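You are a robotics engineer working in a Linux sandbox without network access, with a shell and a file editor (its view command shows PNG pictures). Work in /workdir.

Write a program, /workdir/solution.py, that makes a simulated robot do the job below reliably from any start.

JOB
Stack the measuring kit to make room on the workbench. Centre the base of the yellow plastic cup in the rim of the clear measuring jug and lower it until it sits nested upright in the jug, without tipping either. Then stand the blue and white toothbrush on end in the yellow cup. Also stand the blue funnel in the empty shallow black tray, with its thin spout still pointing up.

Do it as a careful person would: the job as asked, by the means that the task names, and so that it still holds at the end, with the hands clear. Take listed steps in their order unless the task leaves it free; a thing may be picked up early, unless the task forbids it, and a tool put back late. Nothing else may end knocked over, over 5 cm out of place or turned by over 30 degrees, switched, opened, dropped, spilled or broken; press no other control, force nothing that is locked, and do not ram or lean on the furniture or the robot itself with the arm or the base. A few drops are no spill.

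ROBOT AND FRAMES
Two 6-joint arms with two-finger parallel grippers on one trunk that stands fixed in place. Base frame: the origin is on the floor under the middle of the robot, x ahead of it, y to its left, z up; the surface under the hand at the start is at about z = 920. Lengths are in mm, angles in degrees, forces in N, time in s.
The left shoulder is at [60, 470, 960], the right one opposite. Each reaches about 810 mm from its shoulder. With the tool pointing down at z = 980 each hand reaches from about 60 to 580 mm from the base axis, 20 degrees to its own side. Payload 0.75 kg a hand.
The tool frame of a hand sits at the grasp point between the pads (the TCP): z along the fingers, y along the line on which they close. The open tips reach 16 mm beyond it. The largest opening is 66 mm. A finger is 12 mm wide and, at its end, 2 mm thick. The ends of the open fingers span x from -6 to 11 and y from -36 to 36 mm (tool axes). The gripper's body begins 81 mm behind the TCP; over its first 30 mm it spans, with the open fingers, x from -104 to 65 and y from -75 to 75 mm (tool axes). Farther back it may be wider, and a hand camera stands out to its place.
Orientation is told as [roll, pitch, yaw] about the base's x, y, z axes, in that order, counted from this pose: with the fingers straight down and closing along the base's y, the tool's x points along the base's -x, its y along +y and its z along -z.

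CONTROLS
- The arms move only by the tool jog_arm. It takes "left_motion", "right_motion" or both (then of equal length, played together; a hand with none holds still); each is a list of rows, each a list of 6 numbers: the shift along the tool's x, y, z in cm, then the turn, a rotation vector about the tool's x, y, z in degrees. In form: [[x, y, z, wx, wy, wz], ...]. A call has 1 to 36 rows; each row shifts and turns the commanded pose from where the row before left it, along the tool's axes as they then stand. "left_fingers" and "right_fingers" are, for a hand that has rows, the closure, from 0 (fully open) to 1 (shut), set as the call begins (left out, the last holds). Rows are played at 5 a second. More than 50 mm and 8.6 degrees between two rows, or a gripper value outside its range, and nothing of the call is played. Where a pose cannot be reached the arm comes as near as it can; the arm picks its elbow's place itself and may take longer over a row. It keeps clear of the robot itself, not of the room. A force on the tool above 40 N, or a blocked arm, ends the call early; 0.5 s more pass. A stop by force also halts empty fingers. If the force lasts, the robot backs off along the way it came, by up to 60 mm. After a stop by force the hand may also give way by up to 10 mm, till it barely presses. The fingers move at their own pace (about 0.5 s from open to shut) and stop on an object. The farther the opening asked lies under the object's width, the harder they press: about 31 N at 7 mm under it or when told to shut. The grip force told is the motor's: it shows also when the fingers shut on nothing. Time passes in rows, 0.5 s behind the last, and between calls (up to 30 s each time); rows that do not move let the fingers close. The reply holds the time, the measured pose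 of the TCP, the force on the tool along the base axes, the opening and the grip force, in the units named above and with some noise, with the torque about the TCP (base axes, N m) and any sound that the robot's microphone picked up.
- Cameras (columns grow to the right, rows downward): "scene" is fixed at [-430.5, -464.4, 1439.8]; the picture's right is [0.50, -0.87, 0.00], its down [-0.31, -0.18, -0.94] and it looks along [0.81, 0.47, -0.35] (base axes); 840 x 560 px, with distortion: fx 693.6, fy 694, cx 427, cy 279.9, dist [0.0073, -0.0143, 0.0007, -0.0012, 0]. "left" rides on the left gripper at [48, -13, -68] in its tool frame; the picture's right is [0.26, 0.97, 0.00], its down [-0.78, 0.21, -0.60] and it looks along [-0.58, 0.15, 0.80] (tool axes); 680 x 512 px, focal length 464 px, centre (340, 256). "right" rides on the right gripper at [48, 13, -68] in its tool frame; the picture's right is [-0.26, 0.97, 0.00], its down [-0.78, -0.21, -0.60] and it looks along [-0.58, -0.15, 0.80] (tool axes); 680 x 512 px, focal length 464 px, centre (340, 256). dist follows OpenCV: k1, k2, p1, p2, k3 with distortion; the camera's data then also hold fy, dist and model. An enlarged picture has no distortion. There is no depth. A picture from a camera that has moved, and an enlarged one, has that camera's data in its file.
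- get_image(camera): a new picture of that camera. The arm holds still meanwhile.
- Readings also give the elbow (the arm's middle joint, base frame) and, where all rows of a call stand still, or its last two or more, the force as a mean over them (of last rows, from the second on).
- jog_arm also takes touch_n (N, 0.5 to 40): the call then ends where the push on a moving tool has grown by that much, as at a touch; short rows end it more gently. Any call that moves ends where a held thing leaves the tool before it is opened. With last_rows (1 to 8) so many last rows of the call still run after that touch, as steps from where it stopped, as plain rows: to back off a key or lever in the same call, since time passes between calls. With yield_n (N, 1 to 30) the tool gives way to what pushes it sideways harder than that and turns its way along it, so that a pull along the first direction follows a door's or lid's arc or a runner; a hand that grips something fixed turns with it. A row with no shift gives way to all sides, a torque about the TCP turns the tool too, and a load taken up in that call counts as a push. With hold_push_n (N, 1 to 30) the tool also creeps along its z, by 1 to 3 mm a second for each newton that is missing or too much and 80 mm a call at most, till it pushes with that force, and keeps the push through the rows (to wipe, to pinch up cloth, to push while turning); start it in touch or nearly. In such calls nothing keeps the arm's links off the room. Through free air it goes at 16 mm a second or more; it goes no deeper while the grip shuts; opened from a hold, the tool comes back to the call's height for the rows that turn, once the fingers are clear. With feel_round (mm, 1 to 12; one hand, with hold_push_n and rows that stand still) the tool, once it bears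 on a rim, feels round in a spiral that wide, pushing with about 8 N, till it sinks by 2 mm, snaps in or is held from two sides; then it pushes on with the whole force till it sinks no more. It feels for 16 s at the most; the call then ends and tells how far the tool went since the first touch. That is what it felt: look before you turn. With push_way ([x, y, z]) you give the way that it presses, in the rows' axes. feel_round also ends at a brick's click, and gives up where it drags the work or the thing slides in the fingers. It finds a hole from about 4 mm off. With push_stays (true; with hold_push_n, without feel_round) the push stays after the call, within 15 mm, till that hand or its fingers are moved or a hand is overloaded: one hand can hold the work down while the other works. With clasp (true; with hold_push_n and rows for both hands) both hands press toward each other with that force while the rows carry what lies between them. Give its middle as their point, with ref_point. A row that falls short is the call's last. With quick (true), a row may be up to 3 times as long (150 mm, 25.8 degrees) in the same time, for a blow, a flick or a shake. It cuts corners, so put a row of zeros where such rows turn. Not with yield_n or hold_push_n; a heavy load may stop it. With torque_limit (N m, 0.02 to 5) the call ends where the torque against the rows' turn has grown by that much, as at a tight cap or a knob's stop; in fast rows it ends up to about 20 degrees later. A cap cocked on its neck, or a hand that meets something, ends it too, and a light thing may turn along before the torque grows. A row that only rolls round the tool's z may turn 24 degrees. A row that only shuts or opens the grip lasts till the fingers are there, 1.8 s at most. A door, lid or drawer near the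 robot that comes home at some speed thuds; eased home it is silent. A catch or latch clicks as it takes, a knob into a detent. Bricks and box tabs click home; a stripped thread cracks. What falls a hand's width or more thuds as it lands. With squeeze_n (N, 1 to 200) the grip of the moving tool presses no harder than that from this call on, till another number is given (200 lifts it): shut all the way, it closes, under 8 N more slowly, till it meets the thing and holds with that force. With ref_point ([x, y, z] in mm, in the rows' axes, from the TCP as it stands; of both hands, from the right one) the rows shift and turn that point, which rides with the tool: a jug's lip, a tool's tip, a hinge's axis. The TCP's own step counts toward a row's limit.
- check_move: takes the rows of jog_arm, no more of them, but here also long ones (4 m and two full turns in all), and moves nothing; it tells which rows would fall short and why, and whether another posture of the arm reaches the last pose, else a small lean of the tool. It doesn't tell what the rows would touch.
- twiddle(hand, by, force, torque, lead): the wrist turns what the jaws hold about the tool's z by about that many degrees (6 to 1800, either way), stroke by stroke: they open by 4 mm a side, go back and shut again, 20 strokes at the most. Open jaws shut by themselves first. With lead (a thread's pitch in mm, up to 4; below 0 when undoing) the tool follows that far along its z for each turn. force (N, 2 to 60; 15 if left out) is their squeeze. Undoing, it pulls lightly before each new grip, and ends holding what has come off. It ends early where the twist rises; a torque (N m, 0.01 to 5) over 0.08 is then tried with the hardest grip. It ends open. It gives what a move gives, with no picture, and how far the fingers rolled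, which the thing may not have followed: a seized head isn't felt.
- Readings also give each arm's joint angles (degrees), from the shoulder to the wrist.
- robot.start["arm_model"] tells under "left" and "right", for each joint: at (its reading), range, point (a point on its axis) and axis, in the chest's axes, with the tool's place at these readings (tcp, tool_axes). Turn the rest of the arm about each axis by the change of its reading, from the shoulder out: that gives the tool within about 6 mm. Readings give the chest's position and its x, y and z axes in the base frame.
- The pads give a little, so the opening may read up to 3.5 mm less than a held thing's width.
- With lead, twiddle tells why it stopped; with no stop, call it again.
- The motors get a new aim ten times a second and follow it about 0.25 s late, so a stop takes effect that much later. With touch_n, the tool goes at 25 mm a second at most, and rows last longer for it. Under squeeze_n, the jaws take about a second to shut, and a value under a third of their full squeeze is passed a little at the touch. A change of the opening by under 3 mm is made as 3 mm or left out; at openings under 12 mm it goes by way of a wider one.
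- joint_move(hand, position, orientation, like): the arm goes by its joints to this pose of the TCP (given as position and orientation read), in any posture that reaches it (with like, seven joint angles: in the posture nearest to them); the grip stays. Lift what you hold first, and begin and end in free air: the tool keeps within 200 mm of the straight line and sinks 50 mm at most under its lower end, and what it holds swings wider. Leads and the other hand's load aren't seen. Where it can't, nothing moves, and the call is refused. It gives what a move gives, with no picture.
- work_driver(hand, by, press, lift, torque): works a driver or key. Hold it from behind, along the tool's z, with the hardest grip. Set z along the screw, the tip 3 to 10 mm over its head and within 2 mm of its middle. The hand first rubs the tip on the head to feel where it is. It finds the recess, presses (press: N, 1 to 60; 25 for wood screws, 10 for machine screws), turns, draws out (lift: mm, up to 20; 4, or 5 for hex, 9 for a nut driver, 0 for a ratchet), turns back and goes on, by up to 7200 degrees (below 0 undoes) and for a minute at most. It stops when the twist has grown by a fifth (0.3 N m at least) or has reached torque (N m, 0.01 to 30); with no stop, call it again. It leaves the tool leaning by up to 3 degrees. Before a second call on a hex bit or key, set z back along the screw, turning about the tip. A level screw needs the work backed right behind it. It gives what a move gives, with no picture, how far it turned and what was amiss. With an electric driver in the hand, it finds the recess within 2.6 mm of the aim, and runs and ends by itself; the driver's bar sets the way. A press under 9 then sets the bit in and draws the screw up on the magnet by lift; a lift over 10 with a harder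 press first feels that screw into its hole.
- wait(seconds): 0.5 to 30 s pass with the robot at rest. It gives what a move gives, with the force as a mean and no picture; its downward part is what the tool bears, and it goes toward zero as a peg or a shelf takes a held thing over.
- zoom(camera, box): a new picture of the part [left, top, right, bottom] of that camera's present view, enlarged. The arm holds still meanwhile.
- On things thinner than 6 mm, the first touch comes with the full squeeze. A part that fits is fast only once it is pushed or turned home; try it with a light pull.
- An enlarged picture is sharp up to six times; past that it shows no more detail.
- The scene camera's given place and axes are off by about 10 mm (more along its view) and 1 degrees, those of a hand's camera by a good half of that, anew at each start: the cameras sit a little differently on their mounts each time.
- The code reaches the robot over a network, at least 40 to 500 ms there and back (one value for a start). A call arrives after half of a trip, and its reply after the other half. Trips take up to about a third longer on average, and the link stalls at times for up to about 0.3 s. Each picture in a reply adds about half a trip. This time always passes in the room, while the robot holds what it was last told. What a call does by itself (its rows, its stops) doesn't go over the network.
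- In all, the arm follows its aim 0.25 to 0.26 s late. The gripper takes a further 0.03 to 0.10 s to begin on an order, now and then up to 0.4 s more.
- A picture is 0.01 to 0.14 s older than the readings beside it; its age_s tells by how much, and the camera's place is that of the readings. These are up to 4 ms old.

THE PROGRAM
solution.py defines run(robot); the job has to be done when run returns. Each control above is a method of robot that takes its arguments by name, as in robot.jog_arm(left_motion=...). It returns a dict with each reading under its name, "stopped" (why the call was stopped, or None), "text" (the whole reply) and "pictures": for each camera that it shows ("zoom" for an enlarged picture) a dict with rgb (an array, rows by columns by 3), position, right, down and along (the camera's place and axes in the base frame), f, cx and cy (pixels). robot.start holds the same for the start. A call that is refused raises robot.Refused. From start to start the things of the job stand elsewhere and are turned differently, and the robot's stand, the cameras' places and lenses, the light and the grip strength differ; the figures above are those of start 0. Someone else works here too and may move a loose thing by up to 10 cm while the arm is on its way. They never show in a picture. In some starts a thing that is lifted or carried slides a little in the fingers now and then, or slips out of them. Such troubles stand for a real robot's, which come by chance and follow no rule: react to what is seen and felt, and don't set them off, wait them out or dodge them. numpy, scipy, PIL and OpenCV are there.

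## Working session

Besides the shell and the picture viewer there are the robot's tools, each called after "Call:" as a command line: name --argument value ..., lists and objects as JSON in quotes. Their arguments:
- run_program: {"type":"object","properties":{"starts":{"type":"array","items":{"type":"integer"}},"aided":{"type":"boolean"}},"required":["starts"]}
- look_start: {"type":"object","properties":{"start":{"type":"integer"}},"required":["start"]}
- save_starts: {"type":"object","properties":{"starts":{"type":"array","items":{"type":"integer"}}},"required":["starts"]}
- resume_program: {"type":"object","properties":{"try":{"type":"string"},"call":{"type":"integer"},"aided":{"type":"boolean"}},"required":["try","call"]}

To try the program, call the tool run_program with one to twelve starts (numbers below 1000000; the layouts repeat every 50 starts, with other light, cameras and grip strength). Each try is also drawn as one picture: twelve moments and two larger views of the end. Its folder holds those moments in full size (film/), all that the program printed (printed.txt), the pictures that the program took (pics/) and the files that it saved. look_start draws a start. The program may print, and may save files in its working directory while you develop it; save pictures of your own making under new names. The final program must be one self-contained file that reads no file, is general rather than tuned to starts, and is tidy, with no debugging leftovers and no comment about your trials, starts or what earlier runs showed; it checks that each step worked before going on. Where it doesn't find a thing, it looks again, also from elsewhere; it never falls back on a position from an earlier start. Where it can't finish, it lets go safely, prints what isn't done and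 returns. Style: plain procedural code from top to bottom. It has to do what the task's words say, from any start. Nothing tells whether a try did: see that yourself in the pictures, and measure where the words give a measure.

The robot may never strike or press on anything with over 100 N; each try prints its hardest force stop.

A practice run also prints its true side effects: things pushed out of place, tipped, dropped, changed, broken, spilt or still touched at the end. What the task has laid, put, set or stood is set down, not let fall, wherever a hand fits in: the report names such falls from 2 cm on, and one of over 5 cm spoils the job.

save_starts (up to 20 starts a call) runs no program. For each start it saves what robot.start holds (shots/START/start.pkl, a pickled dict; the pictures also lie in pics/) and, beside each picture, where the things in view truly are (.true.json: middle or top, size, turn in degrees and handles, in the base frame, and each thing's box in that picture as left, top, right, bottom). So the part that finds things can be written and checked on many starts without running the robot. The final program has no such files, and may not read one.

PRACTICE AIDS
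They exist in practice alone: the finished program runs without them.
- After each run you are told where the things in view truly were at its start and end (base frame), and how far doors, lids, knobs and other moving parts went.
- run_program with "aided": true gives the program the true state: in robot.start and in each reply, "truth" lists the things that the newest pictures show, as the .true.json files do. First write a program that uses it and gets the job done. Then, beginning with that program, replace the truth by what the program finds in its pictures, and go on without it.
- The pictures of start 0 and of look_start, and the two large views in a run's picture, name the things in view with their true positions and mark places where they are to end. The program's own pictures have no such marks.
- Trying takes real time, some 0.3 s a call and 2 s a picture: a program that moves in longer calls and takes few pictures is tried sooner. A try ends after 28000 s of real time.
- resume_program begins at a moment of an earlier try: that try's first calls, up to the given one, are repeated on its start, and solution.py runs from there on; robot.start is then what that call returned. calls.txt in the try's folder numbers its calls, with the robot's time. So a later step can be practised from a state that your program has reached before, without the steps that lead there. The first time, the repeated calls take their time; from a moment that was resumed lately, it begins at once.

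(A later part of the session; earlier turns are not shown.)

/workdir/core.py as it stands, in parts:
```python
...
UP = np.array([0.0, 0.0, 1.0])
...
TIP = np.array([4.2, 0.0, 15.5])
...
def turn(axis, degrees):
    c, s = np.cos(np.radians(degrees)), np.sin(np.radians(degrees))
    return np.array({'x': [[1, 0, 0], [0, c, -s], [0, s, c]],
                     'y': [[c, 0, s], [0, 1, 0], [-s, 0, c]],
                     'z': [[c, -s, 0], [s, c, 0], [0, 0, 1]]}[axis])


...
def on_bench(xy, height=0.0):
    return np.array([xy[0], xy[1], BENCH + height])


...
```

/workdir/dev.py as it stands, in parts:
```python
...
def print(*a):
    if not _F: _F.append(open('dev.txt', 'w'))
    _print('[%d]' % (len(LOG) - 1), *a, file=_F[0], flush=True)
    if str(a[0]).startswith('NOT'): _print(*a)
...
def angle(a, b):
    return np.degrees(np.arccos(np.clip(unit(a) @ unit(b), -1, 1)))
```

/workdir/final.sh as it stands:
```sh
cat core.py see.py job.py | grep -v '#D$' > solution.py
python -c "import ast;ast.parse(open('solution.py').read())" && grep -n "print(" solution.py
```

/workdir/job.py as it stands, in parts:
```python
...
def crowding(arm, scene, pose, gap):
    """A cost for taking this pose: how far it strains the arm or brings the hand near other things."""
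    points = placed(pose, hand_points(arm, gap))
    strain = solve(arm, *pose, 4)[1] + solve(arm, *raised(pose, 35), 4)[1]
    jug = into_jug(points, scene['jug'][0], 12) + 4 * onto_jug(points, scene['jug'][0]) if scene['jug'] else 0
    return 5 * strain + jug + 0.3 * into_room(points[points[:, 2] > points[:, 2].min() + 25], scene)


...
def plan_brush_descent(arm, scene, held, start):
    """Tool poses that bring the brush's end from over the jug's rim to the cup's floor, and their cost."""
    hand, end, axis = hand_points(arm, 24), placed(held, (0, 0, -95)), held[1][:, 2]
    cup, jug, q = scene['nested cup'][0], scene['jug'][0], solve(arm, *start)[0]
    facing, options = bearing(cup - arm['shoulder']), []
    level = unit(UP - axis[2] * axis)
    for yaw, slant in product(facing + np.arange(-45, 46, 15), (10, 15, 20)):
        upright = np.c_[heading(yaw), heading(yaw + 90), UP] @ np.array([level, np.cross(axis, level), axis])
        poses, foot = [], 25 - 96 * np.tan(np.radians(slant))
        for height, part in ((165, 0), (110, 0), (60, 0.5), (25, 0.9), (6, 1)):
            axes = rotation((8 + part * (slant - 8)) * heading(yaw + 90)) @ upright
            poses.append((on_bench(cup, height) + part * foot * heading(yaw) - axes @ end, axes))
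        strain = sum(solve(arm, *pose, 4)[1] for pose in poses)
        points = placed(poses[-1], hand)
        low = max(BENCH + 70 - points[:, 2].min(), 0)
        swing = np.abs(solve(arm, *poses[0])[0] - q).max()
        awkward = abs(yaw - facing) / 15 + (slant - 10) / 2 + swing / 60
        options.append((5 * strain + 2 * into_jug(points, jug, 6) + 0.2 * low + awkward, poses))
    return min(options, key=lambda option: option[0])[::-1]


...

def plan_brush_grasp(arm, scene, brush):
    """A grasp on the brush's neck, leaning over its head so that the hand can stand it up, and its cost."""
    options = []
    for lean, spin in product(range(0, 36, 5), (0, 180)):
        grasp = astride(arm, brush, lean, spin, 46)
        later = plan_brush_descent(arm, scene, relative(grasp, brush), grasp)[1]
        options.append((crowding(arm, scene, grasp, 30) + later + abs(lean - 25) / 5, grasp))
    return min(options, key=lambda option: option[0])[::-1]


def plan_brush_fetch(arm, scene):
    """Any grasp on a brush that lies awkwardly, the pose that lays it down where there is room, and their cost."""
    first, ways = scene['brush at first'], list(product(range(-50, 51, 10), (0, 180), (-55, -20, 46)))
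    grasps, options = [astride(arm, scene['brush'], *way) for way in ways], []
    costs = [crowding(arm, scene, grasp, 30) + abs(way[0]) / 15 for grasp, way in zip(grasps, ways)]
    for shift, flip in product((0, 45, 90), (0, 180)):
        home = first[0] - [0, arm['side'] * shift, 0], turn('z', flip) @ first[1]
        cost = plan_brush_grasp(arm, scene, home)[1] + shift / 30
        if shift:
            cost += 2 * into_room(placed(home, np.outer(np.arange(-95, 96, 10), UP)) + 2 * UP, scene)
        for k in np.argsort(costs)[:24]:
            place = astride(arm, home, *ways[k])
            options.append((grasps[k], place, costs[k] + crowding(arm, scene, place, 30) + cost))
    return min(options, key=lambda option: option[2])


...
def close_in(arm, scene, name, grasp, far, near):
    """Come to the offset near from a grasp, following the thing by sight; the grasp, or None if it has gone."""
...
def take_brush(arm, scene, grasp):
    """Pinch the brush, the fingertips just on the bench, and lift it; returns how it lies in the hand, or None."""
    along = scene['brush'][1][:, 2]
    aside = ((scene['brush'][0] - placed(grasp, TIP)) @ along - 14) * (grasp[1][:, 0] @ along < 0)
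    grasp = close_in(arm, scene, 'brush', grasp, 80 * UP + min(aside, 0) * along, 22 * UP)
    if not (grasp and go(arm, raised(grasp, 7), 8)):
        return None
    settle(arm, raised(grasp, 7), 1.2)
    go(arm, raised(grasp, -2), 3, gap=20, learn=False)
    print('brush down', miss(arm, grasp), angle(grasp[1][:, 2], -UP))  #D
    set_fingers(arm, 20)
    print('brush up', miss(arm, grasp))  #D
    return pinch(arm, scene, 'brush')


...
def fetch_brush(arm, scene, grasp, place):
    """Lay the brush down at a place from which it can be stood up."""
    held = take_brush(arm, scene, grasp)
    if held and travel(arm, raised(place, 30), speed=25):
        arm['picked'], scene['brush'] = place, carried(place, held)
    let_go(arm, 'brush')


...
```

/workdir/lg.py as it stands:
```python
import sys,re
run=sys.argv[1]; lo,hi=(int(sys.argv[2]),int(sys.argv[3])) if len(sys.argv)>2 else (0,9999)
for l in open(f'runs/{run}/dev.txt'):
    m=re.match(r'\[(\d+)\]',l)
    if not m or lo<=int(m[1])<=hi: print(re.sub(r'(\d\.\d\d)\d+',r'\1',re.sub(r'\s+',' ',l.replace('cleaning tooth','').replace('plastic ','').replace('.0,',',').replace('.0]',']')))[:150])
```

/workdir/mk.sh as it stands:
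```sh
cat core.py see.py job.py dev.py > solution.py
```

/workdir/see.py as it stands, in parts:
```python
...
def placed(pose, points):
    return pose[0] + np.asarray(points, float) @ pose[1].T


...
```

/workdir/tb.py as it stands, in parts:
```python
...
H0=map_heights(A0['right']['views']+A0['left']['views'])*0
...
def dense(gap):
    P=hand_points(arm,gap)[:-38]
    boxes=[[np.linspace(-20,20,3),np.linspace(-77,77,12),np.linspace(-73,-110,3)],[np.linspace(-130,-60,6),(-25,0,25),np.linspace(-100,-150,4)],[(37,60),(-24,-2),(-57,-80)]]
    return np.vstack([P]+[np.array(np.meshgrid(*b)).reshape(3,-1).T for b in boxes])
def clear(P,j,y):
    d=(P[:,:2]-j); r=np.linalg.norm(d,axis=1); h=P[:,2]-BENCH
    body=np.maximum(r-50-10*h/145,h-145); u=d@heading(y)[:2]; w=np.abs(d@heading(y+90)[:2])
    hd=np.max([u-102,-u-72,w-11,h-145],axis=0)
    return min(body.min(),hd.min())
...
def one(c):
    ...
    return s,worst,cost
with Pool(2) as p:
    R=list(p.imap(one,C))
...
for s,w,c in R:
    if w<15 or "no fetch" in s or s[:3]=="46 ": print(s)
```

```bash
cd /workdir && export OMP_NUM_THREADS=1; python3 - <<'E'
import sys
sys.argv=['x','job.py']
src=open('tb.py').read(); exec(src[:src.index('with Pool')])
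for c in C:
    if c[0] in (146,143):
        s,w,cost=one(c)
        if w<6:
            k,j,y,b,by,h=c; j=np.array(j,float)
            brush=(on_bench(b,5),turn('z',by)@turn('y',90))
            sc={'jug':(on_bench(j),np.eye(3)),'nested cup':(on_bench(j,4),np.eye(3)),'heights':H0,'brush':brush,'brush at first':brush}
            g,_=plan_brush_grasp(arm,sc,brush)
            along=brush[1][:,2]; aside=((brush[0]-placed(g,TIP))@along-14)*(g[1][:,0]@along<0); far=80*UP+min(aside,0)*along
            print(s,'brush',b,round(by),'jug',j,round(y),'hex',h,'lean',round(angle(g[1][:,2],-UP)),[round(clear(placed(g,dense(40))+o,j,y)) for o in (far,far/2+11*UP,22*UP,0*UP)])
E
sh mk.sh
```

```text
143 cost 16 clear 5 brush [ 363.4 -279.3] -17 jug [ 387. -158.] 230 hex (400, -440) lean 35 [10, 22, 50, 51]
146 cost 31 clear -11 no fetch 28 t 1 brush [ 387.  -289.4] 1 jug [ 387. -184.] 277 hex (400, -540) lean 35 [-10, -9, 18, 18]
143 cost 21 clear -9 no fetch 35 t 1 brush [ 389.4 -268.3] -7 jug [ 387. -158.] 89 hex (400, -440) lean 35 [-3, 13, 38, 38]
```

Call:
run_program --starts '[46,96,65]' --aided true

```text
start 46: the program ran to its end; ended at 300 s after 148 calls; force stops 0; side effects: none; picture: runs/023_start46/film.png
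truly, at the start (base frame, mm): plastic cup middle [532.0, -336.0, 970.0], turned -54.0 degrees; cleaning toothbrush middle [361.0, -344.0, 928.0], turned 29.0 degrees; beaker top [532.0, -336.0, 924.0], turned -54.0 degrees; funnel middle [495.0, 376.0, 982.0], turned 18.0 degrees; draining tray top [427.0, 76.0, 922.0], turned -112.0 degrees; hex key middle [400.0, -540.0, 922.0], turned -10.0 degrees; usb stick middle [540.0, -560.0, 924.0], turned -30.0 degrees; measuring jug middle [389.0, -169.0, 992.0], turned 83.0 degrees; wet pawn middle [620.0, -450.0, 949.0], turned -90.0 degrees; wet cube middle [620.0, -530.0, 939.0], turned -70.0 degrees; smudged paper towel middle [424.0, -786.0, 922.0], its own corners [[328.0, -613.0, 923.0], [258.0, -882.0, 896.0], [520.0, -959.0, 923.0], [597.0, -690.0, 923.0]], 100% lying open; washer start key middle [669.0, -325.0, 966.0], slid to -0.0 (shut 0.0, open 2.0); drip tray middle [680.0, -490.0, 929.0], turned -90.0 degrees
truly, at the end (base frame, mm): plastic cup middle [386.0, -183.0, 974.0], turned -47.0 degrees; jug top [387.0, -184.0, 924.0], turned 83.0 degrees; cleaning toothbrush middle [405.0, -168.0, 1022.0], turned 51.0 degrees; beaker top [386.0, -183.0, 928.0], turned -47.0 degrees; funnel middle [434.0, 77.0, 986.0], turned 26.0 degrees; hex key middle [400.0, -540.0, 922.0], turned -10.0 degrees; measuring jug middle [389.0, -169.0, 992.0], turned 83.0 degrees; usb stick middle [540.0, -560.0, 924.0], turned -30.0 degrees; wet pawn middle [620.0, -450.0, 949.0], turned -90.0 degrees; wet cube middle [620.0, -530.0, 939.0], turned -70.0 degrees
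truly, parts that move: washer start key slides from 0 (shut) to 2 (open) mm: -0 at the start, -0 to -0 on the way, -0 at the end; washer timer dial turns from 0 (shut) to 180 (open) degrees: 0 at the start, 0 to 0 on the way, 0 at the end; curing box door turns from 0 (shut) to 110 (open) degrees: 0 at the start, 0 to 0 on the way, 0 at the end; curing box timer dial turns from 0 (shut) to 180 (open) degrees: 0 at the start, 0 to 0 on the way, 0 at the end; curing box start key slides from 0 (shut) to 2 (open) mm: -0 at the start, -0 to -0 on the way, -0 at the end

start 96: the program ran to its end; ended at 331 s after 146 calls; force stops 0; side effects: none; picture: runs/023_start96/film.png
truly, at the start (base frame, mm): plastic cup middle [532.0, -336.0, 970.0], turned -54.0 degrees; cleaning toothbrush middle [361.0, -344.0, 928.0], turned 29.0 degrees; beaker top [532.0, -336.0, 924.0], turned -54.0 degrees; funnel middle [495.0, 376.0, 982.0], turned 18.0 degrees; draining tray top [427.0, 76.0, 922.0], turned -112.0 degrees; hex key middle [400.0, -540.0, 922.0], turned -10.0 degrees; usb stick middle [540.0, -560.0, 924.0], turned -30.0 degrees; measuring jug middle [389.0, -169.0, 992.0], turned 83.0 degrees; wet pawn middle [620.0, -450.0, 949.0], turned -90.0 degrees; wet cube middle [620.0, -530.0, 939.0], turned -70.0 degrees; smudged paper towel middle [424.0, -786.0, 922.0], its own corners [[328.0, -613.0, 923.0], [258.0, -882.0, 896.0], [520.0, -959.0, 923.0], [597.0, -690.0, 923.0]], 100% lying open; washer start key middle [669.0, -325.0, 966.0], slid to -0.0 (shut 0.0, open 2.0); drip tray middle [680.0, -490.0, 929.0], turned -90.0 degrees
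truly, at the end (base frame, mm): plastic cup middle [383.0, -184.0, 974.0], turned -44.0 degrees; jug top [387.0, -184.0, 924.0], turned 83.0 degrees; cleaning toothbrush middle [396.0, -163.0, 1022.0], turned 57.0 degrees; beaker top [383.0, -184.0, 928.0], turned -44.0 degrees; funnel middle [435.0, 79.0, 986.0], turned 27.0 degrees; hex key middle [400.0, -540.0, 922.0], turned -10.0 degrees; measuring jug middle [389.0, -169.0, 992.0], turned 83.0 degrees; usb stick middle [540.0, -560.0, 924.0], turned -30.0 degrees; wet pawn middle [620.0, -450.0, 949.0], turned -90.0 degrees; wet cube middle [620.0, -530.0, 939.0], turned -70.0 degrees
truly, parts that move: washer start key slides from 0 (shut) to 2 (open) mm: -0 at the start, -0 to -0 on the way, -0 at the end; washer timer dial turns from 0 (shut) to 180 (open) degrees: 0 at the start, 0 to 0 on the way, 0 at the end; curing box door turns from 0 (shut) to 110 (open) degrees: 0 at the start, 0 to 0 on the way, 0 at the end; curing box timer dial turns from 0 (shut) to 180 (open) degrees: 0 at the start, 0 to 0 on the way, 0 at the end; curing box start key slides from 0 (shut) to 2 (open) mm: -0 at the start, -0 to -0 on the way, -0 at the end; bench scale tare button slides from 0 (shut) to 2 (open) mm: -0 at the start, -0 to -0 on the way, -0 at the end

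start 65: the program ran to its end; ended at 329 s after 143 calls; force stops 0; side effects: none; picture: runs/023_start65/film.png
truly, at the start (base frame, mm): plastic cup middle [529.0, -330.0, 970.0], turned 16.0 degrees; jug top [396.0, -141.0, 924.0], turned -159.0 degrees; cleaning toothbrush middle [391.0, -366.0, 928.0], turned 99.0 degrees; beaker top [529.0, -330.0, 924.0], turned 16.0 degrees; funnel middle [548.0, 392.0, 982.0], turned 108.0 degrees; draining tray top [468.0, 110.0, 922.0], turned -19.0 degrees; hex key middle [400.0, -540.0, 922.0], turned -10.0 degrees; usb stick middle [540.0, -560.0, 924.0], turned -30.0 degrees; measuring jug middle [382.0, -146.0, 992.0], turned -159.0 degrees; wet pawn middle [620.0, -450.0, 949.0], turned -90.0 degrees; wet cube middle [620.0, -530.0, 939.0], turned -70.0 degrees; smudged paper towel middle [424.0, -786.0, 922.0], its own corners [[328.0, -613.0, 923.0], [258.0, -882.0, 896.0], [520.0, -959.0, 923.0], [597.0, -690.0, 923.0]], 100% lying open; washer start key middle [669.0, -325.0, 966.0], slid to -0.0 (shut 0.0, open 2.0); drip tray middle [680.0, -490.0, 929.0], turned -90.0 degrees
truly, at the end (base frame, mm): plastic cup middle [395.0, -143.0, 974.0], turned 35.0 degrees; jug top [395.0, -141.0, 924.0], turned -159.0 degrees; cleaning toothbrush middle [416.0, -130.0, 1022.0], turned 29.0 degrees; beaker top [395.0, -143.0, 928.0], turned 35.0 degrees; funnel middle [468.0, 113.0, 986.0], turned 119.0 degrees; hex key middle [400.0, -540.0, 922.0], turned -10.0 degrees; usb stick middle [540.0, -560.0, 924.0], turned -30.0 degrees; measuring jug middle [381.0, -146.0, 992.0], turned -159.0 degrees; wet pawn middle [620.0, -450.0, 949.0], turned -90.0 degrees; wet cube middle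 [620.0, -530.0, 939.0], turned -70.0 degrees
truly, parts that move: washer start key slides from 0 (shut) to 2 (open) mm: -0 at the start, -0 to -0 on the way, -0 at the end; washer timer dial turns from 0 (shut) to 180 (open) degrees: 0 at the start, 0 to 0 on the way, 0 at the end; curing box door turns from 0 (shut) to 110 (open) degrees: 0 at the start, 0 to 0 on the way, 0 at the end; curing box timer dial turns from 0 (shut) to 180 (open) degrees: 0 at the start, 0 to 0 on the way, 0 at the end; curing box start key slides from 0 (shut) to 2 (open) mm: -0 at the start, -0 to -0 on the way, -0 at the end; bench scale tare button slides from 0 (shut) to 2 (open) mm: -0 at the start, -0 to -0 on the way, -0 at the end
```

```bash
cd /workdir && for s in 46 96 65; do python3 lg.py 023_start$s | grep "brush cost\|setting\|stopped\|not where\|little" | tr '\n' ';'; echo; done; python3 - <<'E'
s=open('job.py').read()
def rep(a,b):
    global s
    assert s.count(a)==1,a
    s=s.replace(a,b)
rep('''def plan_brush_grasp(arm, scene, brush):''','''def brush_approach(brush, grasp):
    """The offset from a grasp at which the hand first looks at the brush."""
    along = brush[1][:, 2]
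    aside = ((brush[0] - placed(grasp, TIP)) @ along - 14) * (grasp[1][:, 0] @ along < 0)
    return 80 * UP + min(aside, 0) * along


def brush_crowding(arm, scene, brush, grasp):
    """The worst crowding on the way down to a grasp."""
    far = brush_approach(brush, grasp)
    return max(crowding(arm, scene, (grasp[0] + part * far, grasp[1]), 30) for part in (0, 0.5, 1))


def plan_brush_grasp(arm, scene, brush):''')
rep("options.append((crowding(arm, scene, grasp, 30) + later + abs(lean - 25) / 5, grasp))","options.append((brush_crowding(arm, scene, brush, grasp) + later + abs(lean - 25) / 5, grasp))")
rep("costs = [crowding(arm, scene, grasp, 30) + abs(way[0]) / 15 for grasp, way in zip(grasps, ways)]","costs = [brush_crowding(arm, scene, scene['brush'], grasp) + abs(way[0]) / 15 for grasp, way in zip(grasps, ways)]")
rep('''    along = scene['brush'][1][:, 2]
    aside = ((scene['brush'][0] - placed(grasp, TIP)) @ along - 14) * (grasp[1][:, 0] @ along < 0)
    grasp = close_in(arm, scene, 'brush', grasp, 80 * UP + min(aside, 0) * along, 22 * UP)
''','''    grasp = close_in(arm, scene, 'brush', grasp, brush_approach(scene['brush'], grasp), 22 * UP)
''')
rep('''    """Lay the brush down at a place from which it can be stood up."""''','''    """Lay the brush down at a place from which it can be stood up clear of the jug."""''')
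open('job.py','w').write(s)
E
export OMP_NUM_THREADS=1; sed -i 's/s\[:3\]=="46 "/(c>10 and int(s.split()[0])<100)/' tb.py; time timeout 570 python3 tb.py job.py
```

```text
[66] brush cost 117.33 12.97 ;[83] setting the brush down on the bench ;[90] brush cost 2.64 False ;
[69] brush cost 114.71 12.34 ;[82] setting the brush down on the bench ;[89] brush cost 1.67 False ;
[67] brush cost 27.19 1.94 ;[82] setting the brush down on the bench ;[89] brush cost 1.94 False ;
148 cases; hits 0 under 8 mm 2
2 cost 18 clear 55
15 cost 26 clear 44 FETCH 2 by 0 flip 1 then cost 2 clear 63 73 128 t 2
16 cost 23 clear 39 FETCH 3 by -0 flip 1 then cost 3 clear 83 63 120 t 2
41 cost 18 clear 159
44 cost 28 clear 180 no fetch 25 t 1
46 cost 118 clear -8 FETCH 12 by -90 flip 0 then cost 2 clear 51 141 50 t 2
143 cost 19 clear 31 no fetch 23 t 2
115 cost 45 clear -3 FETCH 3 by 0 flip 1 then cost 2 clear 28 6 59 t 2
102 cost 76 clear -6 FETCH 5 by -0 flip 1 then cost 3 clear 4 18 35 t 2
143 cost 33 clear 13 no fetch 35 t 2
147 cost 77 clear -7 FETCH 6 by 0 flip 1 then cost 2 clear 17 15 38 t 2
146 cost 64 clear -11 FETCH 4 by 0 flip 1 then cost 2 clear 27 11 43 t 2
116 cost 61 clear -4 FETCH 5 by 0 flip 1 then cost 3 clear 13 43 66 t 2
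116 cost 86 clear 15 FETCH 10 by -45 flip 1 then cost 3 clear 61 13 109 t 2
real	1m6.661s
user	2m9.124s
sys	0m0.280s
```

```bash
cd /workdir && sh final.sh; awk 'length>120{print FILENAME": "FNR}' solution.py; grep -c "#D\|dev.txt" solution.py; python3 -m pyflakes solution.py 2>&1 | head; diff solution_020.py solution.py; md5sum solution.py
```

```text
186:            print(f'{hand} arm refused: {reason}')
191:            print(f'{hand} arm stopped: {reply["stopped"]}')
941:            print(f'looking round for the {name}')
978:        print(f'the {name} does not show from the side')
982:    print(f'the {name} has moved')
1012:    print(f'the {name} is not where it was')
1022:    print(f'the fingers do not hold the {name}')
1072:        print(f'setting the {name} down on the bench')
1093:        print('the fingers hold too little of the cup')
1309:        print(('done: ' if worked else 'NOT done: ') + step)
0
python3.13: No module named pyflakes
588,589c588,593
<     fits = [fit(CUP if name == 'cup' else FUNNEL, pose, [view], [5, 5, 2, 0, 0, 0])]
<     if name == 'funnel' and fits[0][2] < 0.6:
---
>     if name == 'cup':
>         # Part of a rim tells little of its distance, so the cup leaves the bench's level only for a better fit.
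>         fits = [fit(CUP, pose, [view], [5, 5, lift, 0, 0, 0]) for lift in (0, 2)]
>         return max(fits, key=lambda found: found[1] - 3 * abs(found[0][0][2] - BENCH))
>     fits = [fit(FUNNEL, pose, [view], [5, 5, 2, 0, 0, 0])]
>     if fits[0][2] < 0.6:
716a721,726
> def onto_jug(points, jug):
>     """How deep the points reach into the jug and its spout, taken as one solid."""
>     radius, height = np.linalg.norm((points - jug)[:, :2], axis=1), points[:, 2] - BENCH
>     return max(np.max(np.minimum(72 - radius, JUG_HEIGHT + 10 - height)), 0)
> 
> 
723,724c733,734
< def note_height(scene, thing, radius, height):
<     cell = (thing[0][:2] - WORKPLACE[0])[::-1] / 5
---
> def note_height(scene, point, radius, height):
>     cell = (point[:2] - WORKPLACE[0])[::-1] / 5
732c742
<     jug = into_jug(points, scene['jug'][0], 12) if scene['jug'] else 0
---
>     jug = into_jug(points, scene['jug'][0], 12) + 4 * onto_jug(points, scene['jug'][0]) if scene['jug'] else 0
821a832,844
> def brush_approach(brush, grasp):
>     """The offset from a grasp at which the hand first looks at the brush."""
>     along = brush[1][:, 2]
>     aside = ((brush[0] - placed(grasp, TIP)) @ along - 14) * (grasp[1][:, 0] @ along < 0)
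>     return 80 * UP + min(aside, 0) * along
> 
> 
> def brush_crowding(arm, scene, brush, grasp):
>     """The worst crowding on the way down to a grasp."""
>     far = brush_approach(brush, grasp)
>     return max(crowding(arm, scene, (grasp[0] + part * far, grasp[1]), 30) for part in (0, 0.5, 1))
> 
> 
828c851
<         options.append((crowding(arm, scene, grasp, 30) + later + abs(lean - 25) / 5, grasp))
---
>         options.append((brush_crowding(arm, scene, brush, grasp) + later + abs(lean - 25) / 5, grasp))
833,841c856,867
<     """Any grasp on a brush that lies awkwardly, the pose that lays it where it first lay, and their cost."""
<     options = []
<     for flip in (0, 180):
<         home = scene['brush at first'][0], turn('z', flip) @ scene['brush at first'][1]
<         later = plan_brush_grasp(arm, scene, home)[1]
<         for way in product(range(-50, 51, 10), (0, 180), (-55, -20, 46)):
<             grasp, place = astride(arm, scene['brush'], *way), astride(arm, home, *way)
<             cost = crowding(arm, scene, grasp, 30) + crowding(arm, scene, place, 30) + later + abs(way[0]) / 15
<             options.append((grasp, place, cost))
---
>     """Any grasp on a brush that lies awkwardly, the pose that lays it down where there is room, and their cost."""
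>     first, ways = scene['brush at first'], list(product(range(-50, 51, 10), (0, 180), (-55, -20, 46)))
>     grasps, options = [astride(arm, scene['brush'], *way) for way in ways], []
>     costs = [brush_crowding(arm, scene, scene['brush'], grasp) + abs(way[0]) / 15 for grasp, way in zip(grasps, ways)]
>     for shift, flip in product((0, 45, 90), (0, 180)):
>         home = first[0] - [0, arm['side'] * shift, 0], turn('z', flip) @ first[1]
>         cost = plan_brush_grasp(arm, scene, home)[1] + shift / 30
>         if shift:
>             cost += 2 * into_room(placed(home, np.outer(np.arange(-95, 96, 10), UP)) + 2 * UP, scene)
>         for k in np.argsort(costs)[:24]:
>             place = astride(arm, home, *ways[k])
>             options.append((grasps[k], place, costs[k] + crowding(arm, scene, place, 30) + cost))
1064,1065c1090,1095
<     held = pinch(arm, scene, 'cup')
<     return held and in_hand(arm, 'cup', held, [look(arm)])
---
>     planned = pinch(arm, scene, 'cup')
>     held = planned and in_hand(arm, 'cup', planned, [look(arm)])
>     if held and (TIP - held[0]) @ held[1][:, 2] > (TIP - planned[0]) @ planned[1][:, 2] + 5:
>         print('the fingers hold too little of the cup')
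>         return None
>     return held
1132,1134c1162
<     along = scene['brush'][1][:, 2]
<     aside = ((scene['brush'][0] - placed(grasp, TIP)) @ along - 14) * (grasp[1][:, 0] @ along < 0)
<     grasp = close_in(arm, scene, 'brush', grasp, 80 * UP + min(aside, 0) * along, 22 * UP)
---
>     grasp = close_in(arm, scene, 'brush', grasp, brush_approach(scene['brush'], grasp), 22 * UP)
1171c1199
<     """Lay the brush down at a place from which it can be stood up."""
---
>     """Lay the brush down at a place from which it can be stood up clear of the jug."""
1185c1213
<         fetch = cost > 30 and plan_brush_fetch(arm, scene)
---
>         fetch = cost > 18 and plan_brush_fetch(arm, scene)
1195c1223
<             note_height(scene, scene['jug'], 80, 200)
---
>             note_height(scene, scene['jug'][0], 80, 200)
1265,1266c1293,1295
<     if scene['cup']:
<         note_height(scene, scene['cup'], 55, 0)
---
>     for name, along, radius in (('cup', 0, 55), ('brush', -35, 55)):
>         if scene[name]:
>             note_height(scene, placed(scene[name], (0, 0, along)), radius, 0)
bcb892c11cfdf3699fce6f72c5f529a8  solution.py
```

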